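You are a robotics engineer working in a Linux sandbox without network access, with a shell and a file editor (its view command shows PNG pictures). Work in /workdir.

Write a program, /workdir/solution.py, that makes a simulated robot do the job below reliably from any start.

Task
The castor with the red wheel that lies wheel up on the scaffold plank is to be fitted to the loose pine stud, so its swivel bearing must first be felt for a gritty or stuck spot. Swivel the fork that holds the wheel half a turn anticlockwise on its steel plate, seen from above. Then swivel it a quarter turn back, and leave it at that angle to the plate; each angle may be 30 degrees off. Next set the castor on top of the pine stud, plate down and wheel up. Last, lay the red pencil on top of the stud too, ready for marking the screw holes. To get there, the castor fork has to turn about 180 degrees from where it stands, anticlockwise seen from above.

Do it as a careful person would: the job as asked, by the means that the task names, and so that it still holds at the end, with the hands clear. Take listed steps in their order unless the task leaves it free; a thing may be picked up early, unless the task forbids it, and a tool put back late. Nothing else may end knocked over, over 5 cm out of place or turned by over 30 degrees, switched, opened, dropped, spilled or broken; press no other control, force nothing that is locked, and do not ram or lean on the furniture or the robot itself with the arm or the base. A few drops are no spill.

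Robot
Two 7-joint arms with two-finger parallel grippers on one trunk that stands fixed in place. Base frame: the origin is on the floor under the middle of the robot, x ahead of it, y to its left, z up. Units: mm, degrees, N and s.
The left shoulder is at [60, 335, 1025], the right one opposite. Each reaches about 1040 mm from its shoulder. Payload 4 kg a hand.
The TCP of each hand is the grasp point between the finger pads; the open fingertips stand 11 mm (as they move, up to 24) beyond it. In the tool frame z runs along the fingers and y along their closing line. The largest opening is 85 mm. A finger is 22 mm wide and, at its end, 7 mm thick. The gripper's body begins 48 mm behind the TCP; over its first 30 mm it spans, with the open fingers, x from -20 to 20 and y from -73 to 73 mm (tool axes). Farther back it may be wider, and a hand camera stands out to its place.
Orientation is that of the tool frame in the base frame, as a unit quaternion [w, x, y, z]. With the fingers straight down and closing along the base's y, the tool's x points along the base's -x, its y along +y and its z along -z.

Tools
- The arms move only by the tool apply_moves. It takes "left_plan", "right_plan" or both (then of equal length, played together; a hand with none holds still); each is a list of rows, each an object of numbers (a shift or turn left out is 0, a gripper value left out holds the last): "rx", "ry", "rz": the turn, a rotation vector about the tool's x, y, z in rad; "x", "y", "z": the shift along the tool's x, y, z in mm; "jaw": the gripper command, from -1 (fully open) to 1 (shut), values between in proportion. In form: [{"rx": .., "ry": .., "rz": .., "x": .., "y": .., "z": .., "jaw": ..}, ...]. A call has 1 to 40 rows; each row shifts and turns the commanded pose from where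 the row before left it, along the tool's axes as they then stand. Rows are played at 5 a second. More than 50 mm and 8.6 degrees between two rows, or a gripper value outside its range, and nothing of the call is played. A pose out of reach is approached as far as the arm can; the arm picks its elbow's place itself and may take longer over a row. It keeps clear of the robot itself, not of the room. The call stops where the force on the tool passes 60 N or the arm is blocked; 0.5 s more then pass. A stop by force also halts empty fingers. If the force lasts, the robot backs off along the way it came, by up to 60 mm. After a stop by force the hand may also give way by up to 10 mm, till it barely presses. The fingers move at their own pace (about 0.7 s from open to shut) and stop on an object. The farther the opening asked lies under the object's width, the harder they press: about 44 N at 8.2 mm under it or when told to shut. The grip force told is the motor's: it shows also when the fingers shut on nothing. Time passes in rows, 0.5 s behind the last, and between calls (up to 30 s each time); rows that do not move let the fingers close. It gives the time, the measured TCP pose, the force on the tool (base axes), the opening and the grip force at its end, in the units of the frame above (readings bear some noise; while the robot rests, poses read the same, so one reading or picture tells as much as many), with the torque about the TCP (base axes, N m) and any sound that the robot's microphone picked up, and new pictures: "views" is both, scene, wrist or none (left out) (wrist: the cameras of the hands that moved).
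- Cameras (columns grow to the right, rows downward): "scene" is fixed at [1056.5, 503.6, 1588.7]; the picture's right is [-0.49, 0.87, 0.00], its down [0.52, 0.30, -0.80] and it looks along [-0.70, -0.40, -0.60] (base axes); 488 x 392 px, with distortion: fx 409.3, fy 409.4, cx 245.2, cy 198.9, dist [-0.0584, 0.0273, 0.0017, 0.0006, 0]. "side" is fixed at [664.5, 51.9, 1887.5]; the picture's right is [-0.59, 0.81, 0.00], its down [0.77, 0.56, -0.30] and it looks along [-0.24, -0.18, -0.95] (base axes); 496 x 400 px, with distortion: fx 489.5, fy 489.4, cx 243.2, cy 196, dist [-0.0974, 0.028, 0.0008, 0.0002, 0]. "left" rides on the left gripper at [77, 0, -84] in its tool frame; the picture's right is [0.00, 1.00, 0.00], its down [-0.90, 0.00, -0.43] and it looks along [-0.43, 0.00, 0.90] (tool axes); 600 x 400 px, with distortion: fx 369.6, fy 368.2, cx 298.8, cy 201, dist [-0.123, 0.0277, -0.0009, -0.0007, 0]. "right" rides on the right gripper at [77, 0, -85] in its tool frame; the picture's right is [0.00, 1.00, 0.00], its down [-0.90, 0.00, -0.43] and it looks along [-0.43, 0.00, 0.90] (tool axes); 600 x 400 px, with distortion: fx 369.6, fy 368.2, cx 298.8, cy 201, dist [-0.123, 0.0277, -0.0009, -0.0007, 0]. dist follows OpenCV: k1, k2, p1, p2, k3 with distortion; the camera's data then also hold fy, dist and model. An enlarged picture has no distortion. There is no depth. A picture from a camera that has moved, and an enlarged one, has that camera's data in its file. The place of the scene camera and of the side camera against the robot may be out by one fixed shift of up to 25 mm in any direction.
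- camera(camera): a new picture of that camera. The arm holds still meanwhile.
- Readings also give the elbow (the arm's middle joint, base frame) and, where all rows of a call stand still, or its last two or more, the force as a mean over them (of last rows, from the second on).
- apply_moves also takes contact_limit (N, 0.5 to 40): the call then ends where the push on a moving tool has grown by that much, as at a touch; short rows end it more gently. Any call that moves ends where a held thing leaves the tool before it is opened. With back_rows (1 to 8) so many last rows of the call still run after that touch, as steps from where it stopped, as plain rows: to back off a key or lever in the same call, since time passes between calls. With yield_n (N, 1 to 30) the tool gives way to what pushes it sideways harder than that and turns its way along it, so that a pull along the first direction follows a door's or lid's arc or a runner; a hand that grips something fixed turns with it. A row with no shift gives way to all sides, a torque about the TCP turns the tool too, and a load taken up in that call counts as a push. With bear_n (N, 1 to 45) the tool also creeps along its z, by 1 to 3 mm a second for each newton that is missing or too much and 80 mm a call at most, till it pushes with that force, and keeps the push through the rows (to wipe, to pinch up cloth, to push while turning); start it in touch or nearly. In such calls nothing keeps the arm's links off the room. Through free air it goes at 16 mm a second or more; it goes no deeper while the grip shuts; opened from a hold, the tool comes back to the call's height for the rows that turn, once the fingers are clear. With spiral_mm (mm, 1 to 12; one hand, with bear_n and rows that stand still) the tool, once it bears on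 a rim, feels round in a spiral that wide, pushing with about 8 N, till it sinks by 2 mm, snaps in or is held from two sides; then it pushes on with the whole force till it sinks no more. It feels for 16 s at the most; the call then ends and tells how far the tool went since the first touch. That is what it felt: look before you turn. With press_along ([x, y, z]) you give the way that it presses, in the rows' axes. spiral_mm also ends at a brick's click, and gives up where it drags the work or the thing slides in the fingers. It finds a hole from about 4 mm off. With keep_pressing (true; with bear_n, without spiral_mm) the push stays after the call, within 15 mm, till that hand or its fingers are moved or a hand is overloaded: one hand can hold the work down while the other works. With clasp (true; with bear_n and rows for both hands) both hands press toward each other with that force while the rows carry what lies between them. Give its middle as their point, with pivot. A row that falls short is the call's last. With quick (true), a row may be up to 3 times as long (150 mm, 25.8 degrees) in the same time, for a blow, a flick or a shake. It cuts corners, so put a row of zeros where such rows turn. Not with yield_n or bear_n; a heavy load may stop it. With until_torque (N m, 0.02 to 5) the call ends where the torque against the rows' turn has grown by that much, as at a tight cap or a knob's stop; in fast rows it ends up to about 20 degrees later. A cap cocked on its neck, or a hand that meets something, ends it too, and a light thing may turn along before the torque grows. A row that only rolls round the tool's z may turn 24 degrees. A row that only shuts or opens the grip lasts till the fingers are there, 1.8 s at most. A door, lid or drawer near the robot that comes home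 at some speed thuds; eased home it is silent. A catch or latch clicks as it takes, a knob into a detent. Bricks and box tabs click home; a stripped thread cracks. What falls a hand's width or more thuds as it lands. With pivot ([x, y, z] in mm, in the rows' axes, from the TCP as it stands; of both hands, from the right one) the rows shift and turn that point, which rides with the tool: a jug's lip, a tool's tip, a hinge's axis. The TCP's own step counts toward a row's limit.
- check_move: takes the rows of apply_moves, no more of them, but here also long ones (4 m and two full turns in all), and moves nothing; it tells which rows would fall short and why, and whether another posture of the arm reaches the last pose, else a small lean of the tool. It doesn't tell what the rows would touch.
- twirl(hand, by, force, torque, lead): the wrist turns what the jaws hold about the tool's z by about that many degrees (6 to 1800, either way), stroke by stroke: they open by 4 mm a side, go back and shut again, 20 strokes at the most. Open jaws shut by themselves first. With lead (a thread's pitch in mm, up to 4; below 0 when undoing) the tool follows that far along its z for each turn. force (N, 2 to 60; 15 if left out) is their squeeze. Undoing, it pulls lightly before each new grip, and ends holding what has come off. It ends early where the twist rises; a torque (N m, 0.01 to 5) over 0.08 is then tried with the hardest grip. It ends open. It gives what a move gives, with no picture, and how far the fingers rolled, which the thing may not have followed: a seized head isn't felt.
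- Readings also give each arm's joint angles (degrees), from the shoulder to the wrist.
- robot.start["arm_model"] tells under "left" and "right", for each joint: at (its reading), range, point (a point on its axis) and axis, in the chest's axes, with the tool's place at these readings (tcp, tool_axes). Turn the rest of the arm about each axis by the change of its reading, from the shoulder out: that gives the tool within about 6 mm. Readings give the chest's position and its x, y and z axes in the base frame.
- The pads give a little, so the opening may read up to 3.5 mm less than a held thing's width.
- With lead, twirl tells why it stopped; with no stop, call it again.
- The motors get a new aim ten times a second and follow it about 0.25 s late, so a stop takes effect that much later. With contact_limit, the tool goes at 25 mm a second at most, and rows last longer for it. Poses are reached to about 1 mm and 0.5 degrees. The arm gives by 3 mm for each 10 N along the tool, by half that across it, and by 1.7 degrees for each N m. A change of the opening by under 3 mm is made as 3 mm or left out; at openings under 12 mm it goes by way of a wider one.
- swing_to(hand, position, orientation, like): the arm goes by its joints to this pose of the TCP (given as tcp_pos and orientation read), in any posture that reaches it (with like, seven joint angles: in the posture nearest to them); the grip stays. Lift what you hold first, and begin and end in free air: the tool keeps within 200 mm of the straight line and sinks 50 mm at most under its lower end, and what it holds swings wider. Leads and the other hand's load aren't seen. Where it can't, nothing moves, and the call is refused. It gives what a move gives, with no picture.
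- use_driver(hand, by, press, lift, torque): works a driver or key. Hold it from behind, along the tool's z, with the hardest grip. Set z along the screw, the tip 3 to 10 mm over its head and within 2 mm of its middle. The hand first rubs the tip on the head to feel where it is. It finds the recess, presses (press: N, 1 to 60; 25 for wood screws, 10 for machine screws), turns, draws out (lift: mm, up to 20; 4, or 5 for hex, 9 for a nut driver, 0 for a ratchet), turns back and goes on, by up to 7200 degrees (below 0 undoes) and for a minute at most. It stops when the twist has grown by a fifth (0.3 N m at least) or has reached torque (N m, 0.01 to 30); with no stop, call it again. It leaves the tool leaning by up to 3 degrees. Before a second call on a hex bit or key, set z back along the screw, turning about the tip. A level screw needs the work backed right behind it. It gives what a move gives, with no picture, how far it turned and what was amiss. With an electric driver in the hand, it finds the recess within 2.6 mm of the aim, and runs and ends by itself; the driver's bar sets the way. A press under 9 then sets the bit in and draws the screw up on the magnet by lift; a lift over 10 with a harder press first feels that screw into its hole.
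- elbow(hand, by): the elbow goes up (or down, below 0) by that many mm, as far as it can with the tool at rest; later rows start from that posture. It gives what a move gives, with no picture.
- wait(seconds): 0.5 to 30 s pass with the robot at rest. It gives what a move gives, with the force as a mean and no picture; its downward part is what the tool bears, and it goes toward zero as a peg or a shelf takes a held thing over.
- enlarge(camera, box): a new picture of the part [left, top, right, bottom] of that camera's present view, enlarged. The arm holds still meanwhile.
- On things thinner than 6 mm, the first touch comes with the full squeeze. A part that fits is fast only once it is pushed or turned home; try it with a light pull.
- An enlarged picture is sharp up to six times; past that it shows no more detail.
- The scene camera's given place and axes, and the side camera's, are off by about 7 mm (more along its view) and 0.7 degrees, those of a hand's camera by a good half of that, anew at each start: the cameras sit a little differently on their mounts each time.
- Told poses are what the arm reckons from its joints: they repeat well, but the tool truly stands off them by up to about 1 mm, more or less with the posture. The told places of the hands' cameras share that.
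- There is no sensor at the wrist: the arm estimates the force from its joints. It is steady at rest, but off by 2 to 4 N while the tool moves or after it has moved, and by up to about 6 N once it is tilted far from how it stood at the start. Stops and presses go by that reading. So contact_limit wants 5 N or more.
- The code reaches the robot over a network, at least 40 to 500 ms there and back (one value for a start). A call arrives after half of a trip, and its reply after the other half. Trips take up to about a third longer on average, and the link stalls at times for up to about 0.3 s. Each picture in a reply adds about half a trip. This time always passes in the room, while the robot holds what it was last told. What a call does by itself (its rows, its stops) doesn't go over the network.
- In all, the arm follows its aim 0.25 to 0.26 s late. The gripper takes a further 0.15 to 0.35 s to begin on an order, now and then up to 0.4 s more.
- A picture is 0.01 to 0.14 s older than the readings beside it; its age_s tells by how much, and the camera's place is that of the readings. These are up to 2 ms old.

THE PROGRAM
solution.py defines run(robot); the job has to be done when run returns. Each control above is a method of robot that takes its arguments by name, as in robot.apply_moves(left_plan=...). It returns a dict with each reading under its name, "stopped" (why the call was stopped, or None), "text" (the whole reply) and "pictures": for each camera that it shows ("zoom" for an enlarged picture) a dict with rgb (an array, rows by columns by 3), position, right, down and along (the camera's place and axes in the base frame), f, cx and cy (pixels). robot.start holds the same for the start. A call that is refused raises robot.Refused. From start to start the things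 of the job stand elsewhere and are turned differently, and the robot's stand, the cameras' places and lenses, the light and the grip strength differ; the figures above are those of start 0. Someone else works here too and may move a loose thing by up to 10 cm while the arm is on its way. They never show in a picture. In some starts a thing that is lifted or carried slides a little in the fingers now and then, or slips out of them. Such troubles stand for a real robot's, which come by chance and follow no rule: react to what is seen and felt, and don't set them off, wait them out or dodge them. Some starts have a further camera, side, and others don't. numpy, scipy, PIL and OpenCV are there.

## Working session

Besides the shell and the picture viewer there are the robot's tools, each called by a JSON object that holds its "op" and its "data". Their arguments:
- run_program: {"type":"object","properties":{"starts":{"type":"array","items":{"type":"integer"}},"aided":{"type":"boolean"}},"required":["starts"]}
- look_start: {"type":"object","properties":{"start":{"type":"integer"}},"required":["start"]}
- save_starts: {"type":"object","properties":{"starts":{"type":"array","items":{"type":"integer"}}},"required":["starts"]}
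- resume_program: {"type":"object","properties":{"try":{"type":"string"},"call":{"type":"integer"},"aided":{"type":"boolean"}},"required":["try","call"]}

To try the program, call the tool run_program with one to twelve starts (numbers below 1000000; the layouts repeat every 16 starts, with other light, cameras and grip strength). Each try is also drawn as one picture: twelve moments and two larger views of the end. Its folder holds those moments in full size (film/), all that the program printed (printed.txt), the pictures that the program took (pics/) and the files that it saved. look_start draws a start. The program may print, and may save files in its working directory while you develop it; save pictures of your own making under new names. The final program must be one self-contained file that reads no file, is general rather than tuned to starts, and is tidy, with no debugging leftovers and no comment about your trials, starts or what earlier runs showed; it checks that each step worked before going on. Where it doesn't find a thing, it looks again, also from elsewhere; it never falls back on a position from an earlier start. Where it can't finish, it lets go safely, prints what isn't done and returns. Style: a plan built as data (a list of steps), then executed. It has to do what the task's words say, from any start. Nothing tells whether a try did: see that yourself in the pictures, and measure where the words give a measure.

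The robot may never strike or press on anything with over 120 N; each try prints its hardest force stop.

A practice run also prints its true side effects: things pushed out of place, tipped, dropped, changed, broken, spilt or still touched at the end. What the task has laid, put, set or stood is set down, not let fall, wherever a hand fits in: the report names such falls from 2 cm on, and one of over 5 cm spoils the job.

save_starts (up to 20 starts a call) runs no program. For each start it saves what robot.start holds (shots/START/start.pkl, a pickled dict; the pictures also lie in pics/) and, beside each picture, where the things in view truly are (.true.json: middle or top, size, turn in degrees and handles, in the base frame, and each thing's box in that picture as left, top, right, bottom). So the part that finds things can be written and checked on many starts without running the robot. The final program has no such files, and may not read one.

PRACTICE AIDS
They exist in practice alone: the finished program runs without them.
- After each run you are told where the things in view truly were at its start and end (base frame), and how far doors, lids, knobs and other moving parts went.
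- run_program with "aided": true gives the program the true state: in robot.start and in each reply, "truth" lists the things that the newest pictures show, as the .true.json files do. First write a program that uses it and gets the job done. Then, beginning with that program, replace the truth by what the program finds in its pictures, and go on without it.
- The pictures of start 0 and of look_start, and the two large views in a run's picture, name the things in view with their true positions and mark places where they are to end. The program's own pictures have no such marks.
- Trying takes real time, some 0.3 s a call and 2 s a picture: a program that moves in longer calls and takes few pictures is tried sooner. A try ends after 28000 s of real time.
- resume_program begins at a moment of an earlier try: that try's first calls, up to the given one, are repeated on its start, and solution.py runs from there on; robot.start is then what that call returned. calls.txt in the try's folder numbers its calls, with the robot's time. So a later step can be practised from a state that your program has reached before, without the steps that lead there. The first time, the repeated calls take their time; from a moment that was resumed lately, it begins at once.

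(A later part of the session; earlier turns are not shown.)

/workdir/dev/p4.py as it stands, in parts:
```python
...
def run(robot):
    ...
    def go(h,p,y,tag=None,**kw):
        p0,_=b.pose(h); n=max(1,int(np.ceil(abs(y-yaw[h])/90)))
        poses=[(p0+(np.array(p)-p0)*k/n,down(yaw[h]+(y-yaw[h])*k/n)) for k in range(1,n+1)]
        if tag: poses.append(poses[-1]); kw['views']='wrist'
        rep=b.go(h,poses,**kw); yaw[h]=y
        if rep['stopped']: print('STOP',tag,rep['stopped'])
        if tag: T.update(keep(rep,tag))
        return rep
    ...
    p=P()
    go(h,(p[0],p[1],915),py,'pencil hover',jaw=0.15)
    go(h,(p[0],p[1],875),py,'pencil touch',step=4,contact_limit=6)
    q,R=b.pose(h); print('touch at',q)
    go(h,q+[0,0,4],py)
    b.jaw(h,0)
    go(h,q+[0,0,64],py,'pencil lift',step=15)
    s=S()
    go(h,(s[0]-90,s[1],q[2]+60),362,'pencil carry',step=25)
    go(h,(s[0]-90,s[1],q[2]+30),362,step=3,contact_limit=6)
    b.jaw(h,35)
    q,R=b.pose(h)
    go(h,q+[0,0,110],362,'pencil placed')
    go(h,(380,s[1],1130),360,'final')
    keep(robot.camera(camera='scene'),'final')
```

{"op": "run_program", "data": {"starts": [0,2,4,6], "aided": true}}

```text
start 0: the program ran to its end; ended at 66 s after 32 calls; force stops 0; side effects: none; picture: runs/005_start0/film.png
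truly, at the start (base frame, mm): castor fork middle [514.0, -20.0, 886.0], turned to -0.0 degrees (shut 0.0, open 360.0); swivel castor middle [520.0, -20.0, 864.0], turned 180.0 degrees; pine stud middle [530.0, -180.0, 879.0], turned -178.0 degrees; carpenter pencil middle [497.0, -320.0, 864.0], turned 180.0 degrees; casing piece middle [550.0, 580.0, 868.0], turned -177.0 degrees; castor wheel middle [502.0, -20.0, 912.0], turned to -0.0 degrees (shut 0.0, open 360.0)
truly, at the end (base frame, mm): castor fork middle [590.0, -186.0, 925.0], turned to 89.4 degrees (shut 0.0, open 360.0); swivel castor middle [590.0, -180.0, 903.0], turned -180.0 degrees; pine stud middle [530.0, -180.0, 879.0], turned -178.0 degrees; carpenter pencil middle [441.0, -180.0, 901.0], turned -178.0 degrees; castor wheel middle [590.0, -198.0, 951.0], turned to 0.1 degrees (shut 0.0, open 360.0); casing piece middle [550.0, 580.0, 868.0], turned -177.0 degrees
truly, parts that move: castor fork turns from 0 (shut) to 360 (open) degrees: -0 at the start, -0.8 to 178.9 on the way, 89.4 at the end; castor wheel turns from 0 (shut) to 360 (open) degrees: -0 at the start, -0 to 0.1 on the way, 0.1 at the end; impact driver trigger slides from 0 (shut) to 8 (open) mm: -0 at the start, -0 to -0 on the way, -0 at the end
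311.8, 1081.1] F [-1.5, 0.3, -0.2] T [0.19, 0.03, 0.04] w 75.3 0.1 q [-52.5, 14.5, -69.5, 93.2, 13.9, 81.9, 156.3] stop None
right t 49.3 pos [457.1, -320.1, 1009.9] F [-0.5, -1.0, 1.0] T [0.12, 0.08, 0.05] w 75.3 0.0 q [-42.3, 26.2, -63.7, 95.4, 24.4, 73.7, 153.9] stop None
right t 50.7 pos [496.8, -318.6, 914.7] F [-2.1, -1.0, -1.1] T [0.08, -0.39, 0.04] w 36.3 0.0 q [-33.9, 37.1, -55.6, 98.4, 33.7, 63.0, 147.7] stop None
right t 53.3 pos [496.5, -320.3, 883.0] F [-1.4, 2.7, 0.2] T [-0.31, -0.13, 0.08] w 36.3 0.1 q [-32.7, 39.5, -53.4, 101.1, 36.5, 58.6, 145.6] stop stopped in row 10 (right hand): the force on the tool changed by as much as was asked; the commanded pose now lies on the row's line, as far along as the tool got
STOP pencil touch stopped in row 10 (right hand): the force on the tool changed by as much as was asked; the commanded pose now lies on the row's line, as far along as the tool got
touch at [ 496.5 -320.3  883. ]
right t 54.2 pos [496.3, -320.4, 886.9] F [-0.2, -0.9, -1.3] T [0.22, -0.03, -0.07] w 36.3 0.0 q [-32.6, 38.8, -53.4, 101.1, 36.4, 58.9, 145.4] stop None
right t 55.5 pos [496.5, -320.3, 887.1] F [-0.3, -0.9, -1.9] T [0.19, -0.05, -0.06] w 13.9 44.0 q [-32.5, 38.9, -53.4, 101.1, 36.4, 58.9, 145.4] stop None
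right t 57.1 pos [497.1, -320.2, 947.3] F [0.4, 2.0, -2.2] T [-0.17, 0.18, -0.2] w 13.9 43.7 q [-34.7, 34.9, -57.3, 95.0, 31.3, 68.1, 149.9] stop None
right t 59.4 pos [439.9, -179.7, 943.3] F [-0.4, -1.7, -3.1] T [0.35, -0.14, 0.05] w 13.9 43.5 q [-17.8, 31.4, -58.1, 101.1, 28.9, 63.9, 132.2] stop None
right t 61.8 pos [440.7, -179.7, 924.6] F [-0.3, -2.1, 0.6] T [0.42, 0.14, 0.06] w 13.9 43.9 q [-16.4, 32.7, -56.5, 102.9, 30.9, 61.3, 130.4] stop stopped in row 9 (right hand): the force on the tool changed by as much as was asked; the commanded pose now lies on the row's line, as far along as the tool got
STOP None stopped in row 9 (right hand): the force on the tool changed by as much as was asked; the commanded pose now lies on the row's line, as far along as the tool got
right t 63.0 pos [440.6, -179.9, 924.7] F [-1.1, -1.9, 0.5] T [0.35, 0.04, 0.03] w 34.7 0.1 q [-16.4, 32.7, -56.5, 102.9, 30.9, 61.3, 130.4] stop None
right t 64.3 pos [439.5, -179.8, 1035.0] F [0.3, -0.2, -2.7] T [0.13, 0.13, -0.08] w 34.7 0.1 q [-20.2, 25.8, -62.2, 90.1, 23.2, 78.3, 137.8] stop None
right t 65.8 pos [380.6, -179.9, 1129.4] F [-0.9, 1.3, -0.8] T [0.06, 0.02, 0.04] w 34.7 0.1 q [-28.1, 14.0, -67.7, 84.0, 12.8, 90.5, 141.0] stop None

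start 2: the program ran to its end; ended at 65 s after 32 calls; force stops 0; side effects: none; picture: runs/005_start2/film.png
truly, at the start (base frame, mm): castor fork middle [514.0, 130.0, 886.0], turned to -0.0 degrees (shut 0.0, open 360.0); swivel castor middle [520.0, 130.0, 864.0], turned -180.0 degrees; pine stud middle [530.0, -30.0, 879.0], turned -178.0 degrees; carpenter pencil middle [605.0, -168.0, 864.0], turned -177.0 degrees; castor wheel middle [502.0, 130.0, 912.0], turned to -0.0 degrees (shut 0.0, open 360.0); impact driver middle [517.0, -575.0, 891.0], turned -80.0 degrees
truly, at the end (base frame, mm): castor fork middle [583.0, -23.0, 925.0], turned to 70.7 degrees (shut 0.0, open 360.0); swivel castor middle [586.0, -17.0, 903.0], turned 171.0 degrees; pine stud middle [530.0, -30.0, 879.0], turned -178.0 degrees; carpenter pencil middle [440.0, -30.0, 901.0], turned -178.0 degrees; castor wheel middle [578.0, -33.0, 951.0], turned to -1.5 degrees (shut 0.0, open 360.0); casing piece middle [550.0, 730.0, 868.0], turned -177.0 degrees
truly, parts that move: castor fork turns from 0 (shut) to 360 (open) degrees: -0 at the start, -0.2 to 180.7 on the way, 70.7 at the end; castor wheel turns from 0 (shut) to 360 (open) degrees: -0 at the start, -2.9 to 0.6 on the way, -1.5 at the end; impact driver direction switch slides from 0 (shut) to 7 (open) mm: -0 at the start, -0 to -0 on the way, -0 at the end; impact driver trigger slides from 0 (shut) to 8 (open) mm: -0 at the start, -0 to -0 on the way, -0 at the end; impact driver chuck turns from 0 (shut) to 360 (open) degrees: 0.8 at the start, 0.8 to 0.8 on the way, 0.8 at the end
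t t 45.0 pos [514.7, -159.8, 1079.5] F [-0.6, -0.1, -2.5] T [-0.21, -0.05, -0.04] w 85.3 0.1 q [-3.1, 29.7, -42.2, 68.2, 19.2, 89.2, 139.6] stop None
right t 46.4 pos [565.4, -170.7, 1010.0] F [-0.9, 0.1, -2.9] T [-0.13, -0.16, 0.04] w 85.3 0.2 q [-4.1, 37.5, -41.8, 69.1, 24.2, 81.5, 148.0] stop None
right t 48.4 pos [604.7, -167.7, 915.3] F [0.5, -0.9, -1.3] T [0.17, 0.11, 0.02] w 36.0 0.1 q [-1.9, 47.0, -38.6, 69.4, 28.7, 73.1, 147.4] stop None
right t 51.3 pos [605.8, -168.2, 883.6] F [1.9, 1.6, -2.1] T [-0.37, 0.35, 0.05] w 36.4 0.4 q [-2.2, 48.8, -37.9, 72.3, 29.8, 68.5, 146.4] stop stopped in row 11 (right hand): the force on the tool changed by as much as was asked; the commanded pose now lies on the row's line, as far along as the tool got
STOP pencil touch stopped in row 11 (right hand): the force on the tool changed by as much as was asked; the commanded pose now lies on the row's line, as far along as the tool got
touch at [ 605.8 -168.2  883.6]
right t 52.2 pos [605.3, -168.2, 887.2] F [2.0, -0.9, -2.6] T [0.07, 0.33, -0.02] w 36.4 0.1 q [-2.2, 48.5, -37.9, 72.2, 29.6, 68.9, 146.1] stop None
right t 53.6 pos [605.5, -168.2, 887.4] F [1.8, -0.9, -2.4] T [0.07, 0.29, -0.01] w 14.0 31.0 q [-2.2, 48.4, -37.9, 72.2, 29.6, 68.9, 146.1] stop None
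right t 55.4 pos [605.2, -168.0, 947.8] F [-0.9, 0.4, -3.8] T [-0.26, -0.19, -0.06] w 14.0 31.0 q [-2.0, 45.1, -39.3, 66.6, 27.5, 77.0, 148.2] stop None
right t 58.2 pos [439.3, -30.8, 944.0] F [0.0, -1.1, -1.3] T [0.14, -0.11, -0.11] w 14.0 30.7 q [12.9, 35.2, -41.7, 86.6, 24.4, 67.7, 123.8] stop None
right t 60.8 pos [440.7, -30.1, 925.2] F [0.2, 0.8, -2.1] T [-0.19, -0.03, 0.03] w 14.0 31.0 q [13.4, 36.4, -40.8, 88.3, 25.4, 64.8, 122.3] stop stopped in row 10 (right hand): the force on the tool changed by as much as was asked; the commanded pose now lies on the row's line, as far along as the tool got
STOP None stopped in row 10 (right hand): the force on the tool changed by as much as was asked; the commanded pose now lies on the row's line, as far along as the tool got
right t 62.0 pos [440.6, -30.1, 925.2] F [0.3, 0.8, -2.2] T [-0.2, 0.01, 0.04] w 34.9 0.1 q [13.4, 36.4, -40.8, 88.3, 25.4, 64.8, 122.2] stop None
right t 63.4 pos [440.2, -30.6, 1035.1] F [0.2, -0.9, -0.9] T [0.18, 0.0, -0.06] w 34.9 0.0 q [12.7, 30.8, -43.8, 75.7, 21.0, 81.5, 126.5] stop None
right t 65.1 pos [379.6, -29.8, 1130.0] F [1.2, -0.7, -1.5] T [0.1, 0.3, 0.03] w 34.9 0.0 q [14.7, 22.6, -45.9, 69.5, 16.2, 94.0, 122.9] stop None

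start 4: the program ran to its end; ended at 76 s after 32 calls; force stops 0; side effects: none; picture: runs/005_start4/film.png
truly, at the start (base frame, mm): castor fork middle [514.0, 80.0, 886.0], turned to -0.0 degrees (shut 0.0, open 360.0); swivel castor middle [520.0, 80.0, 864.0], turned 180.0 degrees; pine stud middle [530.0, -80.0, 879.0], turned -178.0 degrees; carpenter pencil middle [570.0, -213.0, 864.0], turned 153.0 degrees; castor wheel middle [502.0, 80.0, 912.0], turned to -0.0 degrees (shut 0.0, open 360.0); impact driver middle [517.0, -626.0, 891.0], turned -80.0 degrees; battery pack middle [626.0, -596.0, 896.0], turned -80.0 degrees
truly, at the end (base frame, mm): castor fork middle [590.0, -85.0, 925.0], turned to 88.8 degrees (shut 0.0, open 360.0); swivel castor middle [590.0, -79.0, 903.0], turned -179.0 degrees; pine stud middle [530.0, -80.0, 879.0], turned -178.0 degrees; carpenter pencil middle [439.0, -80.0, 901.0], turned -178.0 degrees; castor wheel middle [590.0, -97.0, 951.0], turned to -0.0 degrees (shut 0.0, open 360.0); casing piece middle [550.0, 680.0, 868.0], turned -177.0 degrees
truly, parts that move: castor fork turns from 0 (shut) to 360 (open) degrees: -0 at the start, -0.9 to 179.6 on the way, 88.8 at the end; castor wheel turns from 0 (shut) to 360 (open) degrees: -0 at the start, -0 to 0.1 on the way, -0 at the end; impact driver direction switch slides from 0 (shut) to 7 (open) mm: -0 at the start, -0 to -0 on the way, -0 at the end; impact driver trigger slides from 0 (shut) to 8 (open) mm: -0 at the start, -0 to -0 on the way, -0 at the end
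3 pos [480.1, -204.8, 1079.7] F [-3.2, 0.4, 0.2] T [-0.24, -0.38, -0.02] w 85.2 0.1 q [-24.0, 33.3, -72.8, 77.8, 31.7, 91.1, 129.9] stop None
right t 55.1 pos [534.4, -195.3, 1010.0] F [-2.0, -0.2, -1.1] T [-0.33, -0.27, -0.01] w 85.2 0.1 q [-16.4, 39.3, -61.3, 76.9, 34.1, 83.0, 109.9] stop None
right t 56.8 pos [569.6, -213.0, 915.1] F [-0.6, 0.3, -0.5] T [-0.14, 0.02, 0.01] w 36.4 0.1 q [-16.4, 48.1, -57.3, 80.2, 40.5, 73.7, 109.6] stop None
right t 60.0 pos [570.8, -212.6, 883.1] F [-1.1, 0.0, 1.0] T [-0.17, -0.02, 0.15] w 36.4 0.2 q [-15.7, 50.0, -55.4, 82.8, 42.5, 69.5, 107.9] stop stopped in row 11 (right hand): the force on the tool changed by as much as was asked; the commanded pose now lies on the row's line, as far along as the tool got
STOP pencil touch stopped in row 11 (right hand): the force on the tool changed by as much as was asked; the commanded pose now lies on the row's line, as far along as the tool got
touch at [ 570.8 -212.6  883.1]
right t 61.1 pos [570.8, -212.7, 887.6] F [-1.4, 0.1, -0.7] T [-0.14, 0.04, 0.04] w 36.4 0.1 q [-15.8, 49.6, -55.6, 82.7, 42.2, 69.8, 108.1] stop None
right t 62.7 pos [570.7, -212.6, 886.5] F [-1.1, 0.4, -0.6] T [-0.2, 0.07, 0.03] w 14.0 24.0 q [-15.8, 49.7, -55.5, 82.7, 42.3, 69.7, 108.1] stop None
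right t 64.6 pos [570.3, -213.1, 948.0] F [-0.8, 0.3, -2.6] T [-0.23, 0.04, -0.02] w 14.0 23.9 q [-16.3, 45.9, -57.8, 77.0, 38.2, 77.5, 111.6] stop None
right t 67.4 pos [439.1, -80.1, 942.9] F [-0.3, -0.9, 0.0] T [-0.01, 0.06, 0.06] w 14.0 23.8 q [-4.9, 41.8, -66.4, 92.4, 39.8, 72.6, 113.4] stop None
right t 70.0 pos [440.0, -80.2, 924.0] F [0.4, 0.0, 0.6] T [-0.21, 0.25, 0.11] w 14.0 23.6 q [-4.4, 43.0, -65.0, 94.1, 41.2, 70.1, 112.3] stop stopped in row 9 (right hand): the force on the tool changed by as much as was asked; the commanded pose now lies on the row's line, as far along as the tool got
STOP None stopped in row 9 (right hand): the force on the tool changed by as much as was asked; the commanded pose now lies on the row's line, as far along as the tool got
right t 71.6 pos [440.1, -80.2, 924.0] F [0.6, 0.0, 0.2] T [-0.19, 0.29, 0.12] w 35.2 0.1 q [-4.4, 43.0, -65.0, 94.1, 41.2, 70.1, 112.3] stop None
right t 73.2 pos [439.7, -80.2, 1033.8] F [-1.0, 0.6, 0.2] T [-0.29, -0.07, 0.05] w 35.2 0.0 q [-5.5, 36.4, -69.7, 81.6, 34.0, 85.0, 119.3] stop None
right t 74.9 pos [380.5, -80.3, 1130.6] F [0.0, -0.1, -1.2] T [-0.26, -0.08, 0.11] w 35.2 0.0 q [-6.6, 26.7, -73.8, 75.1, 25.6, 96.0, 117.3] stop None

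start 6: the program ran to its end; ended at 73 s after 31 calls; force stops 0; side effects: none; picture: runs/005_start6/film.png
truly, at the start (base frame, mm): castor fork middle [514.0, 80.0, 886.0], turned to -0.0 degrees (shut 0.0, open 360.0); swivel castor middle [520.0, 80.0, 864.0], turned 180.0 degrees; pine stud middle [530.0, -80.0, 879.0], turned -178.0 degrees; carpenter pencil middle [523.0, -234.0, 864.0], turned 50.0 degrees; castor wheel middle [502.0, 80.0, 912.0], turned to -0.0 degrees (shut 0.0, open 360.0)
truly, at the end (base frame, mm): castor fork middle [590.0, -85.0, 925.0], turned to 86.5 degrees (shut 0.0, open 360.0); swivel castor middle [590.0, -79.0, 903.0], turned -176.0 degrees; pine stud middle [530.0, -80.0, 879.0], turned -178.0 degrees; carpenter pencil middle [441.0, -80.0, 901.0], turned -178.0 degrees; castor wheel middle [590.0, -97.0, 951.0], turned to 0.2 degrees (shut 0.0, open 360.0); casing piece middle [550.0, 680.0, 868.0], turned -177.0 degrees
truly, parts that move: castor fork turns from 0 (shut) to 360 (open) degrees: -0 at the start, -2 to 175.4 on the way, 86.5 at the end; castor wheel turns from 0 (shut) to 360 (open) degrees: -0 at the start, -0 to 0.3 on the way, 0.2 at the end
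.9, 91.5, 99.0] stop None
right t 45.8 pos [433.3, -225.6, 1079.8] F [0.9, 0.5, 1.6] T [-0.12, 0.08, -0.13] w 75.3 0.0 q [-23.3, 16.8, -52.1, 87.3, 13.5, 82.4, 145.3] stop None
right t 50.2 pos [548.2, -203.5, 1009.1] F [-0.2, 1.1, 1.0] T [-0.24, -0.13, 0.01] w 75.3 0.1 q [3.1, 29.9, -19.0, 75.0, 9.5, 76.8, 28.0] stop None
right t 51.9 pos [522.6, -233.9, 915.3] F [0.2, 0.5, 1.4] T [-0.04, 0.06, 0.0] w 36.4 0.1 q [-1.4, 31.2, -19.8, 92.0, 11.7, 59.0, 28.2] stop None
right t 54.9 pos [522.6, -233.8, 883.6] F [1.0, -0.4, 2.9] T [0.09, 0.15, 0.08] w 36.4 0.1 q [-0.8, 33.5, -19.0, 94.6, 12.7, 54.2, 27.3] stop stopped in row 10 (right hand): the force on the tool changed by as much as was asked; the commanded pose now lies on the row's line, as far along as the tool got
STOP pencil touch stopped in row 10 (right hand): the force on the tool changed by as much as was asked; the commanded pose now lies on the row's line, as far along as the tool got
touch at [ 522.6 -233.8  883.6]
right t 56.1 pos [522.8, -234.1, 887.7] F [2.6, 0.9, 2.0] T [-0.06, 0.38, 0.0] w 36.4 0.1 q [-0.7, 33.0, -18.9, 94.7, 12.8, 54.2, 27.2] stop None
right t 57.6 pos [523.0, -234.0, 887.6] F [2.7, 1.2, 2.0] T [-0.1, 0.39, 0.03] w 14.0 43.8 q [-0.8, 33.0, -18.9, 94.7, 12.7, 54.2, 27.2] stop None
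right t 59.6 pos [522.3, -234.0, 947.3] F [0.6, -0.8, -0.4] T [0.08, 0.09, -0.15] w 14.0 43.7 q [-1.5, 28.7, -20.0, 89.5, 10.7, 63.5, 28.9] stop None
right t 64.4 pos [440.2, -79.2, 944.2] F [1.8, 0.1, 0.4] T [-0.07, 0.16, 0.06] w 14.0 43.8 q [0.2, 36.0, -53.8, 91.9, 30.5, 68.2, 121.4] stop None
right t 67.2 pos [440.7, -80.1, 925.1] F [0.6, 0.4, 2.4] T [-0.08, 0.11, 0.09] w 14.0 43.7 q [0.6, 37.3, -52.8, 93.7, 31.8, 65.5, 120.3] stop stopped in row 9 (right hand): the force on the tool changed by as much as was asked; the commanded pose now lies on the row's line, as far along as the tool got
STOP None stopped in row 9 (right hand): the force on the tool changed by as much as was asked; the commanded pose now lies on the row's line, as far along as the tool got
right t 68.8 pos [440.5, -80.2, 925.1] F [0.5, 1.8, 0.7] T [-0.27, 0.0, 0.06] w 34.7 0.0 q [0.4, 37.0, -52.9, 94.3, 32.0, 64.8, 120.1] stop None
right t 70.3 pos [440.8, -80.1, 1035.5] F [-0.4, -1.2, 0.5] T [0.13, -0.04, -0.08] w 34.7 0.0 q [-0.9, 31.0, -56.8, 81.1, 25.7, 81.7, 126.1] stop None
right t 72.1 pos [379.7, -79.4, 1129.9] F [0.1, 0.7, 0.0] T [0.01, -0.08, -0.12] w 34.7 0.1 q [-1.5, 21.4, -60.2, 75.3, 18.5, 93.4, 124.2] stop None
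```

```bash
cd /workdir; sed -n '7,22p' runs/005_start2/printed.txt | cut -c1-330; cat > dev/data.py <<'E'
import pickle,cv2,numpy as np,glob
def load(path):
    L=pickle.load(open(path,'rb'))
    for q in L: q['rgb']=cv2.imdecode(np.frombuffer(q.pop('png'),np.uint8),1)
    return L
def mont(ims,n,out='/tmp/m.png',scale=1):
    h=max(i.shape[0] for i in ims); w=max(i.shape[1] for i in ims)
    W=np.zeros((((len(ims)+n-1)//n)*h,n*w,3),np.uint8)
    for k,i in enumerate(ims):
        if i.ndim==2: i=np.dstack([i]*3)
        W[(k//n)*h:(k//n)*h+i.shape[0],(k%n)*w:(k%n)*w+i.shape[1]]=i
    if scale!=1: W=cv2.resize(W,None,fx=scale,fy=scale,interpolation=cv2.INTER_AREA)
    cv2.imwrite(out,W[...,::-1])
E
cd dev; python3 -c "
from data import *
L=load('../runs/005_start2/log.pkl')
for q in L:
    t=q['truth']
    if 'swivel castor' in t: print(q['tag'],q['cam'],t['swivel castor']['centre'],t['swivel castor']['yaw'],t['swivel castor']['tilt'],t['castor fork']['now'],t['castor wheel']['centre'],q.get('width'))
mont([q['rgb'] for q in L if q['tag'] in('grip','lift','carry','castor placed')][:6],3,scale=.8)
"
```

```text
left t 15.9 pos [519.4, 130.8, 913.6] F [0.8, -0.2, 1.5] T [0.0, 0.0, 0.0] w 76.4 0.1 q [1.1, 38.4, -37.7, 85.9, 24.9, 64.2, 136.3] stop None
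left t 17.6 pos [519.4, 130.6, 914.0] F [0.4, 0.1, 0.7] T [0.03, 0.05, 0.03] w 37.9 30.6 q [1.1, 38.2, -37.7, 86.0, 24.9, 64.1, 136.2] stop None
left t 21.4 pos [520.4, 129.6, 913.9] F [-1.1, 3.0, 10.4] T [-0.24, 0.2, -0.14] w 37.9 30.4 q [9.8, 35.0, -22.5, 86.2, 14.8, 61.6, 84.4] stop None
left t 25.3 pos [521.6, 130.3, 913.6] F [-0.1, 2.3, 12.4] T [0.06, 0.0, 0.0] w 37.9 30.6 q [28.4, 32.7, 7.9, 87.1, -4.4, 60.0, -19.7] stop None
left t 28.4 pos [521.1, 129.4, 913.2] F [-1.7, 2.3, 15.3] T [-0.06, 0.5, 0.05] w 37.9 30.6 q [13.4, 34.0, -16.2, 86.5, 10.5, 60.5, 58.0] stop None
left t 30.1 pos [519.7, 129.7, 965.0] F [1.0, 1.7, -4.7] T [-0.24, 0.1, -0.1] w 37.9 30.9 q [13.3, 31.2, -16.8, 81.0, 9.5, 69.4, 58.9] stop None
left t 32.4 pos [591.8, -29.7, 968.6] F [-0.8, 2.9, -5.5] T [-0.39, -0.19, -0.09] w 37.9 31.2 q [29.2, 52.0, -14.9, 40.5, 11.5, 88.4, 50.9] stop None
left t 34.5 pos [590.2, -29.1, 957.2] F [0.7, 1.1, -2.9] T [-0.07, 0.2, -0.09] w 37.9 30.3 q [29.0, 51.9, -15.0, 42.9, 11.5, 86.2, 50.5] stop stopped in row 7 (left hand): the force on the tool changed by as much as was asked; the commanded pose now lies on the row's line, as far along as the tool got
STOP None stopped in row 7 (left hand): the force on the tool changed by as much as was asked; the commanded pose now lies on the row's line, as far along as the tool got
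left t 35.9 pos [590.2, -29.1, 957.3] F [0.6, 0.9, -1.3] T [-0.04, 0.14, -0.07] w 75.6 0.0 q [29.0, 51.9, -15.0, 42.9, 11.5, 86.2, 50.5] stop None
left t 37.1 pos [589.4, -29.5, 1042.3] F [1.0, 0.6, -0.9] T [-0.22, 0.16, -0.08] w 75.6 0.0 q [31.4, 53.3, -14.2, 23.7, 11.9, 103.6, 52.9] stop None
left t 39.4 pos [567.7, -47.5, 1040.2] F [0.6, 2.3, -1.0] T [-0.47, 0.03, -0.03] w 75.6 0.1 q [31.7, 51.6, -20.9, 28.9, 16.5, 101.0, 98.5] stop None
left t 42.5 pos [347.4, 429.5, 1129.4] F [1.7, 1.6, -0.6] T [-0.26, 0.21, -0.03] w 75.6 0.1 q [-29.7, -0.9, -9.8, 92.1, -0.5, 89.0, 169.5] stop None
right t 45.0 pos [514.7, -159.8, 1079.5] F [-0.6, -0.1, -2.5] T [-0.21, -0.05, -0.04] w 85.3 0.1 q [-3.1, 29.7, -42.2, 68.2, 19.2, 89.2, 139.6] stop None
right t 46.4 pos [565.4, -170.7, 1010.0] F [-0.9, 0.1, -2.9] T [-0.13, -0.16, 0.04] w 85.3 0.2 q [-4.1, 37.5, -41.8, 69.1, 24.2, 81.5, 148.0] stop None
right t 48.4 pos [604.7, -167.7, 915.3] F [0.5, -0.9, -1.3] T [0.17, 0.11, 0.02] w 36.0 0.1 q [-1.9, 47.0, -38.6, 69.4, 28.7, 73.1, 147.4] stop None
start scene [520.0, 130.0, 864.0] -180.0 0 -0.0 [502.0, 130.0, 912.0] None
start right [520.0, 130.0, 864.0] -180.0 0 -0.0 [502.0, 130.0, 912.0] 85.3
start left [520.0, 130.0, 864.0] -180.0 0 -0.0 [502.0, 130.0, 912.0] 85.3
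start side [520.0, 130.0, 864.0] -180.0 0 -0.0 [502.0, 130.0, 912.0] None
park right [520.0, 130.0, 864.0] -180.0 0 -0.0 [502.0, 130.0, 912.0] 85.3
survey left [520.0, 130.0, 864.0] -180.0 0 -0.0 [502.0, 130.0, 912.0] 85.3
castor far left [520.0, 130.0, 864.0] -180.0 0 -0.0 [502.0, 130.0, 912.0] 85.3
castor 45 left [520.0, 130.0, 864.0] -180.0 0 -0.0 [502.0, 130.0, 912.0] 85.3
castor 90 left [520.0, 130.0, 864.0] -180.0 0 -0.0 [502.0, 130.0, 912.0] 85.3
castor 0 left [520.0, 130.0, 864.0] -180.0 0 -0.0 [502.0, 130.0, 912.0] 85.3
castor between left [520.0, 130.0, 864.0] -180.0 0 -0.0 [502.0, 130.0, 912.0] 76.4
grip left [521.0, 130.0, 864.0] 179.0 0 60.5 [512.0, 115.0, 912.0] 37.9
grip left [521.0, 130.0, 864.0] 179.0 0 180.7 [539.0, 130.0, 912.0] 37.9
grip left [521.0, 130.0, 864.0] 179.0 0 90.6 [521.0, 112.0, 912.0] 37.9
lift left [519.0, 131.0, 916.0] 179.0 1 90.6 [520.0, 112.0, 964.0] 37.9
carry left [592.0, -28.0, 915.0] 180.0 2 90.6 [592.0, -47.0, 963.0] 37.9
castor placed left [590.0, -28.0, 903.0] 180.0 0 90.5 [590.0, -46.0, 951.0] 75.6
castor placed 2 left [590.0, -28.0, 903.0] 180.0 0 90.5 [590.0, -46.0, 951.0] 75.6
pencil far right [590.0, -28.0, 903.0] 180.0 0 90.5 [590.0, -46.0, 951.0] 85.3
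pencil near right [590.0, -28.0, 903.0] 180.0 0 90.5 [590.0, -46.0, 951.0] 85.3
pencil hover right [590.0, -28.0, 903.0] 180.0 0 90.5 [590.0, -46.0, 951.0] 36.0
pencil touch right [590.0, -28.0, 903.0] 180.0 0 90.5 [590.0, -46.0, 951.0] 36.4
pencil lift right [590.0, -28.0, 903.0] 180.0 0 90.5 [590.0, -46.0, 951.0] 14.0
pencil carry right [586.0, -17.0, 903.0] 171.0 0 70.7 [578.0, -33.0, 951.0] 14.0
pencil placed right [586.0, -17.0, 903.0] 171.0 0 70.7 [578.0, -33.0, 951.0] 34.9
final right [586.0, -17.0, 903.0] 171.0 0 70.7 [578.0, -33.0, 951.0] 34.9
final scene [586.0, -17.0, 903.0] 171.0 0 70.7 [578.0, -33.0, 951.0] None
```

View /tmp/m.png

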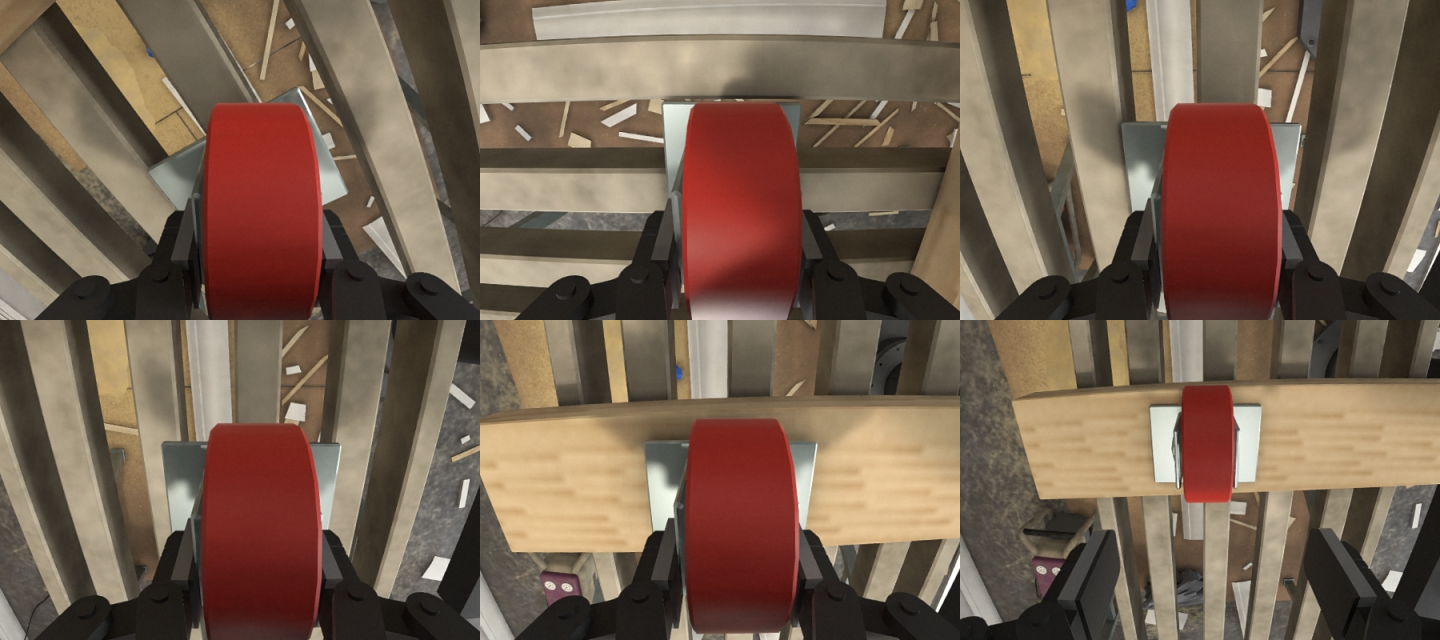

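```bash
cd /workdir; python3 - <<'E'
s=open('dev/p4.py').read()
s=s.replace("    go(h,(s[0]-90,s[1],q[2]+60),362,'pencil carry',step=25)","    go(h,(s[0]-90,min(q[1],s[1]-130),q[2]+60),362,step=25)\n    go(h,(s[0]-90,s[1],q[2]+60),362,'pencil carry',step=25)")
s=s.replace("LOG=[]","LOG=[]\nimport builtins\ndef print(*a):\n    with open('trace.txt','a') as f: builtins.print(*a,file=f)")
s=s.replace("if rep['stopped']: print('STOP',tag,rep['stopped'])","if rep['stopped'] and 'changed by as much' not in rep['stopped']: builtins.print('STOP',tag,rep['stopped'])")
open('dev/p4.py','w').write(s)
E
cat dev/base.py dev/p4.py > solution.py
```

```text
(no output)
```

{"op": "run_program", "data": {"starts": [17,19,21,23,24,26,27,28,29,31], "aided": true}}

```text
start 17: the program ran to its end; ended at 74 s after 33 calls; force stops 0; side effects: none; picture: runs/006_start17/film.png
truly, at the start (base frame, mm): castor fork middle [514.0, 130.0, 886.0], turned to -0.0 degrees (shut 0.0, open 360.0); swivel castor middle [520.0, 130.0, 864.0], turned -180.0 degrees; pine stud middle [530.0, -30.0, 879.0], turned -178.0 degrees; carpenter pencil middle [645.0, -181.0, 864.0], turned 29.0 degrees; castor wheel middle [502.0, 130.0, 912.0], turned to -0.0 degrees (shut 0.0, open 360.0); impact driver middle [517.0, -575.0, 891.0], turned -80.0 degrees
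truly, at the end (base frame, mm): castor fork middle [590.0, -37.0, 925.0], turned to 90.3 degrees (shut 0.0, open 360.0); swivel castor middle [590.0, -31.0, 903.0], turned 179.0 degrees; pine stud middle [530.0, -30.0, 879.0], turned -178.0 degrees; carpenter pencil middle [438.0, -29.0, 901.0], turned -178.0 degrees; castor wheel middle [590.0, -49.0, 951.0], turned to 0.1 degrees (shut 0.0, open 360.0); casing piece middle [550.0, 730.0, 868.0], turned -177.0 degrees
truly, parts that move: castor fork turns from 0 (shut) to 360 (open) degrees: -0 at the start, -0 to 179.5 on the way, 90.3 at the end; castor wheel turns from 0 (shut) to 360 (open) degrees: -0 at the start, -0 to 0.2 on the way, 0.1 at the end; impact driver direction switch slides from 0 (shut) to 7 (open) mm: -0 at the start, -0 to -0 on the way, -0 at the end; impact driver trigger slides from 0 (shut) to 8 (open) mm: -0 at the start, -0 to -0 on the way, -0 at the end; impact driver chuck turns from 0 (shut) to 360 (open) degrees: 0.8 at the start, 0.8 to 0.8 on the way, 0.8 at the end

start 19: the program ran to its end; ended at 60 s after 32 calls; force stops 0; side effects: none; picture: runs/006_start19/film.png
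truly, at the start (base frame, mm): castor fork middle [514.0, 80.0, 886.0], turned to -0.0 degrees (shut 0.0, open 360.0); swivel castor middle [520.0, 80.0, 864.0], turned 180.0 degrees; pine stud middle [530.0, -80.0, 879.0], turned -178.0 degrees; carpenter pencil middle [626.0, -219.0, 864.0], turned 170.0 degrees; castor wheel middle [502.0, 80.0, 912.0], turned to -0.0 degrees (shut 0.0, open 360.0)
truly, at the end (base frame, mm): castor fork middle [590.0, -86.0, 925.0], turned to 90.4 degrees (shut 0.0, open 360.0); swivel castor middle [590.0, -80.0, 903.0], turned 180.0 degrees; pine stud middle [530.0, -80.0, 879.0], turned -178.0 degrees; carpenter pencil middle [440.0, -80.0, 901.0], turned -178.0 degrees; castor wheel middle [590.0, -98.0, 951.0], turned to 0.0 degrees (shut 0.0, open 360.0); casing piece middle [550.0, 680.0, 868.0], turned -177.0 degrees
truly, parts that move: castor fork turns from 0 (shut) to 360 (open) degrees: -0 at the start, -0.6 to 179.3 on the way, 90.4 at the end; castor wheel turns from 0 (shut) to 360 (open) degrees: -0 at the start, -0 to -0 on the way, 0 at the end

start 21: the program ran to its end; ended at 65 s after 32 calls; force stops 0; side effects: none; picture: runs/006_start21/film.png
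truly, at the start (base frame, mm): castor fork middle [514.0, 80.0, 886.0], turned to -0.0 degrees (shut 0.0, open 360.0); swivel castor middle [520.0, 80.0, 864.0], turned 180.0 degrees; pine stud middle [530.0, -80.0, 879.0], turned -178.0 degrees; carpenter pencil middle [558.0, -229.0, 864.0], turned -175.0 degrees; castor wheel middle [502.0, 80.0, 912.0], turned to -0.0 degrees (shut 0.0, open 360.0)
truly, at the end (base frame, mm): castor fork middle [590.0, -85.0, 925.0], turned to 89.0 degrees (shut 0.0, open 360.0); swivel castor middle [590.0, -79.0, 903.0], turned -179.0 degrees; pine stud middle [530.0, -80.0, 879.0], turned -178.0 degrees; carpenter pencil middle [529.0, -234.0, 864.0], turned -170.0 degrees; castor wheel middle [590.0, -97.0, 951.0], turned to -2.6 degrees (shut 0.0, open 360.0); casing piece middle [550.0, 680.0, 868.0], turned -177.0 degrees
truly, parts that move: castor fork turns from 0 (shut) to 360 (open) degrees: -0 at the start, -1.3 to 178.1 on the way, 89 at the end; castor wheel turns from 0 (shut) to 360 (open) degrees: -0 at the start, -2.6 to 1.3 on the way, -2.6 at the end
STOP None stopped in row 1 (right hand): the held thing left the tool; the commanded pose is now the measured one

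start 23: the program ran to its end; ended at 79 s after 33 calls; force stops 0; side effects: none; picture: runs/006_start23/film.png
truly, at the start (base frame, mm): castor fork middle [514.0, 80.0, 886.0], turned to -0.0 degrees (shut 0.0, open 360.0); swivel castor middle [520.0, 80.0, 864.0], turned -180.0 degrees; pine stud middle [530.0, -80.0, 879.0], turned -178.0 degrees; carpenter pencil middle [619.0, -235.0, 864.0], turned -7.0 degrees; castor wheel middle [502.0, 80.0, 912.0], turned to -0.0 degrees (shut 0.0, open 360.0)
truly, at the end (base frame, mm): castor fork middle [590.0, -87.0, 925.0], turned to 91.0 degrees (shut 0.0, open 360.0); swivel castor middle [590.0, -81.0, 903.0], turned 179.0 degrees; pine stud middle [530.0, -80.0, 879.0], turned -178.0 degrees; carpenter pencil middle [441.0, -79.0, 901.0], turned 2.0 degrees; castor wheel middle [590.0, -99.0, 951.0], turned to 0.0 degrees (shut 0.0, open 360.0); casing piece middle [550.0, 680.0, 868.0], turned -177.0 degrees
truly, parts that move: castor fork turns from 0 (shut) to 360 (open) degrees: -0 at the start, -0 to 180.8 on the way, 91 at the end; castor wheel turns from 0 (shut) to 360 (open) degrees: -0 at the start, -0 to 0.1 on the way, 0 at the end; impact driver direction switch slides from 0 (shut) to 7 (open) mm: -0 at the start, -0 to -0 on the way, -0 at the end; impact driver trigger slides from 0 (shut) to 8 (open) mm: -0 at the start, -0 to -0 on the way, -0 at the end; impact driver chuck turns from 0 (shut) to 360 (open) degrees: 0.8 at the start, 0.8 to 0.8 on the way, 0.8 at the end

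start 24: the program ran to its end; ended at 61 s after 33 calls; force stops 0; side effects: none; picture: runs/006_start24/film.png
truly, at the start (base frame, mm): castor fork middle [514.0, 130.0, 886.0], turned to -0.0 degrees (shut 0.0, open 360.0); swivel castor middle [520.0, 130.0, 864.0], turned 180.0 degrees; pine stud middle [530.0, -30.0, 879.0], turned -178.0 degrees; carpenter pencil middle [503.0, -180.0, 864.0], turned -171.0 degrees; castor wheel middle [502.0, 130.0, 912.0], turned to -0.0 degrees (shut 0.0, open 360.0)
truly, at the end (base frame, mm): castor fork middle [589.0, -36.0, 925.0], turned to 91.3 degrees (shut 0.0, open 360.0); swivel castor middle [589.0, -30.0, 903.0], turned 179.0 degrees; pine stud middle [530.0, -30.0, 879.0], turned -178.0 degrees; carpenter pencil middle [440.0, -29.0, 901.0], turned -178.0 degrees; castor wheel middle [590.0, -48.0, 951.0], turned to 0.1 degrees (shut 0.0, open 360.0); casing piece middle [550.0, 730.0, 868.0], turned -177.0 degrees
truly, parts that move: castor fork turns from 0 (shut) to 360 (open) degrees: -0 at the start, -0 to 181.3 on the way, 91.3 at the end; castor wheel turns from 0 (shut) to 360 (open) degrees: -0 at the start, -0 to 0.1 on the way, 0.1 at the end; impact driver direction switch slides from 0 (shut) to 7 (open) mm: -0 at the start, -0 to -0 on the way, -0 at the end; impact driver trigger slides from 0 (shut) to 8 (open) mm: -0 at the start, -0 to -0 on the way, -0 at the end; impact driver chuck turns from 0 (shut) to 360 (open) degrees: 0.8 at the start, 0.8 to 0.8 on the way, 0.8 at the end

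start 26: the program ran to its end; ended at 67 s after 33 calls; force stops 0; side effects: none; picture: runs/006_start26/film.png
truly, at the start (base frame, mm): castor fork middle [514.0, 130.0, 886.0], turned to -0.0 degrees (shut 0.0, open 360.0); swivel castor middle [520.0, 130.0, 864.0], turned -180.0 degrees; pine stud middle [530.0, -30.0, 879.0], turned -178.0 degrees; carpenter pencil middle [628.0, -160.0, 864.0], turned 175.0 degrees; castor wheel middle [502.0, 130.0, 912.0], turned to -0.0 degrees (shut 0.0, open 360.0); impact driver middle [517.0, -575.0, 891.0], turned -80.0 degrees; battery pack middle [626.0, -545.0, 896.0], turned -80.0 degrees
truly, at the end (base frame, mm): castor fork middle [590.0, -36.0, 925.0], turned to 90.2 degrees (shut 0.0, open 360.0); swivel castor middle [590.0, -30.0, 903.0], turned 180.0 degrees; pine stud middle [530.0, -30.0, 879.0], turned -178.0 degrees; carpenter pencil middle [440.0, -29.0, 901.0], turned -178.0 degrees; castor wheel middle [591.0, -48.0, 951.0], turned to -0.1 degrees (shut 0.0, open 360.0); casing piece middle [550.0, 730.0, 868.0], turned -177.0 degrees
truly, parts that move: castor fork turns from 0 (shut) to 360 (open) degrees: -0 at the start, -0 to 180.2 on the way, 90.2 at the end; castor wheel turns from 0 (shut) to 360 (open) degrees: -0 at the start, -0.2 to -0 on the way, -0.1 at the end; impact driver direction switch slides from 0 (shut) to 7 (open) mm: -0 at the start, -0 to -0 on the way, -0 at the end; impact driver trigger slides from 0 (shut) to 8 (open) mm: -0 at the start, -0 to -0 on the way, -0 at the end; impact driver chuck turns from 0 (shut) to 360 (open) degrees: 0.8 at the start, 0.8 to 0.8 on the way, 0.8 at the end
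STOP None stopped in row 1 (right hand): the held thing left the tool; the commanded pose is now the measured one

start 27: the program ran to its end; ended at 72 s after 33 calls; force stops 0; side effects: none; picture: runs/006_start27/film.png
truly, at the start (base frame, mm): castor fork middle [514.0, 80.0, 886.0], turned to -0.0 degrees (shut 0.0, open 360.0); swivel castor middle [520.0, 80.0, 864.0], turned 180.0 degrees; pine stud middle [530.0, -80.0, 879.0], turned -178.0 degrees; carpenter pencil middle [580.0, -199.0, 864.0], turned 3.0 degrees; castor wheel middle [502.0, 80.0, 912.0], turned to -0.0 degrees (shut 0.0, open 360.0)
truly, at the end (base frame, mm): castor fork middle [591.0, -86.0, 925.0], turned to 91.4 degrees (shut 0.0, open 360.0); swivel castor middle [591.0, -80.0, 903.0], turned 179.0 degrees; pine stud middle [530.0, -80.0, 879.0], turned -178.0 degrees; carpenter pencil middle [441.0, -80.0, 901.0], turned 2.0 degrees; castor wheel middle [591.0, -98.0, 951.0], turned to -0.1 degrees (shut 0.0, open 360.0); casing piece middle [550.0, 680.0, 868.0], turned -177.0 degrees
truly, parts that move: castor fork turns from 0 (shut) to 360 (open) degrees: -0 at the start, -0 to 181.4 on the way, 91.4 at the end; castor wheel turns from 0 (shut) to 360 (open) degrees: -0 at the start, -0.2 to 0.1 on the way, -0.1 at the end; impact driver direction switch slides from 0 (shut) to 7 (open) mm: -0 at the start, -0 to -0 on the way, -0 at the end; impact driver trigger slides from 0 (shut) to 8 (open) mm: -0 at the start, -0 to -0 on the way, -0 at the end

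start 28: the program ran to its end; ended at 72 s after 33 calls; force stops 0; side effects: none; picture: runs/006_start28/film.png
truly, at the start (base frame, mm): castor fork middle [514.0, 80.0, 886.0], turned to -0.0 degrees (shut 0.0, open 360.0); swivel castor middle [520.0, 80.0, 864.0], turned 180.0 degrees; pine stud middle [530.0, -80.0, 879.0], turned -178.0 degrees; carpenter pencil middle [497.0, -220.0, 864.0], turned 180.0 degrees; castor wheel middle [502.0, 80.0, 912.0], turned to -0.0 degrees (shut 0.0, open 360.0)
truly, at the end (base frame, mm): castor fork middle [590.0, -85.0, 925.0], turned to 89.7 degrees (shut 0.0, open 360.0); swivel castor middle [590.0, -79.0, 903.0], turned -180.0 degrees; pine stud middle [530.0, -80.0, 879.0], turned -178.0 degrees; carpenter pencil middle [440.0, -80.0, 901.0], turned -178.0 degrees; castor wheel middle [590.0, -97.0, 951.0], turned to -0.0 degrees (shut 0.0, open 360.0); casing piece middle [550.0, 680.0, 868.0], turned -177.0 degrees
truly, parts that move: castor fork turns from 0 (shut) to 360 (open) degrees: -0 at the start, -0.2 to 179.8 on the way, 89.7 at the end; castor wheel turns from 0 (shut) to 360 (open) degrees: -0 at the start, -0.1 to -0 on the way, -0 at the end; impact driver direction switch slides from 0 (shut) to 7 (open) mm: -0 at the start, -0 to -0 on the way, -0 at the end; impact driver trigger slides from 0 (shut) to 8 (open) mm: -0 at the start, -0 to -0 on the way, -0 at the end; impact driver chuck turns from 0 (shut) to 360 (open) degrees: 0.8 at the start, 0.8 to 0.8 on the way, 0.8 at the end

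start 29: the program ran to its end; ended at 60 s after 32 calls; force stops 0; side effects: none; picture: runs/006_start29/film.png
truly, at the start (base frame, mm): castor fork middle [514.0, 80.0, 886.0], turned to -0.0 degrees (shut 0.0, open 360.0); swivel castor middle [520.0, 80.0, 864.0], turned 180.0 degrees; pine stud middle [530.0, -80.0, 879.0], turned -178.0 degrees; carpenter pencil middle [518.0, -199.0, 864.0], turned 174.0 degrees; castor wheel middle [502.0, 80.0, 912.0], turned to -0.0 degrees (shut 0.0, open 360.0)
truly, at the end (base frame, mm): castor fork middle [591.0, -86.0, 925.0], turned to 89.8 degrees (shut 0.0, open 360.0); swivel castor middle [591.0, -80.0, 903.0], turned -180.0 degrees; pine stud middle [530.0, -80.0, 879.0], turned -178.0 degrees; carpenter pencil middle [441.0, -80.0, 901.0], turned -177.0 degrees; castor wheel middle [591.0, -98.0, 951.0], turned to -0.1 degrees (shut 0.0, open 360.0); casing piece middle [550.0, 680.0, 868.0], turned -177.0 degrees
truly, parts that move: castor fork turns from 0 (shut) to 360 (open) degrees: -0 at the start, -0.4 to 179.4 on the way, 89.8 at the end; castor wheel turns from 0 (shut) to 360 (open) degrees: -0 at the start, -0.1 to -0 on the way, -0.1 at the end; impact driver trigger slides from 0 (shut) to 8 (open) mm: -0 at the start, -0 to -0 on the way, -0 at the end

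start 31: the program ran to its end; ended at 74 s after 32 calls; force stops 0; side effects: none; picture: runs/006_start31/film.png
truly, at the start (base frame, mm): castor fork middle [514.0, 80.0, 886.0], turned to -0.0 degrees (shut 0.0, open 360.0); swivel castor middle [520.0, 80.0, 864.0], turned 180.0 degrees; pine stud middle [530.0, -80.0, 879.0], turned -178.0 degrees; carpenter pencil middle [448.0, -207.0, 864.0], turned -148.0 degrees; castor wheel middle [502.0, 80.0, 912.0], turned to -0.0 degrees (shut 0.0, open 360.0); impact driver middle [517.0, -626.0, 891.0], turned -80.0 degrees; battery pack middle [626.0, -596.0, 896.0], turned -80.0 degrees
truly, at the end (base frame, mm): castor fork middle [590.0, -84.0, 925.0], turned to 88.5 degrees (shut 0.0, open 360.0); swivel castor middle [590.0, -78.0, 903.0], turned -179.0 degrees; pine stud middle [530.0, -80.0, 879.0], turned -178.0 degrees; carpenter pencil middle [440.0, -80.0, 901.0], turned 2.0 degrees; castor wheel middle [590.0, -96.0, 951.0], turned to 0.1 degrees (shut 0.0, open 360.0); casing piece middle [550.0, 680.0, 868.0], turned -177.0 degrees
truly, parts that move: castor fork turns from 0 (shut) to 360 (open) degrees: -0 at the start, -1.4 to 177.3 on the way, 88.5 at the end; castor wheel turns from 0 (shut) to 360 (open) degrees: -0 at the start, -0 to 0.2 on the way, 0.1 at the end
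```

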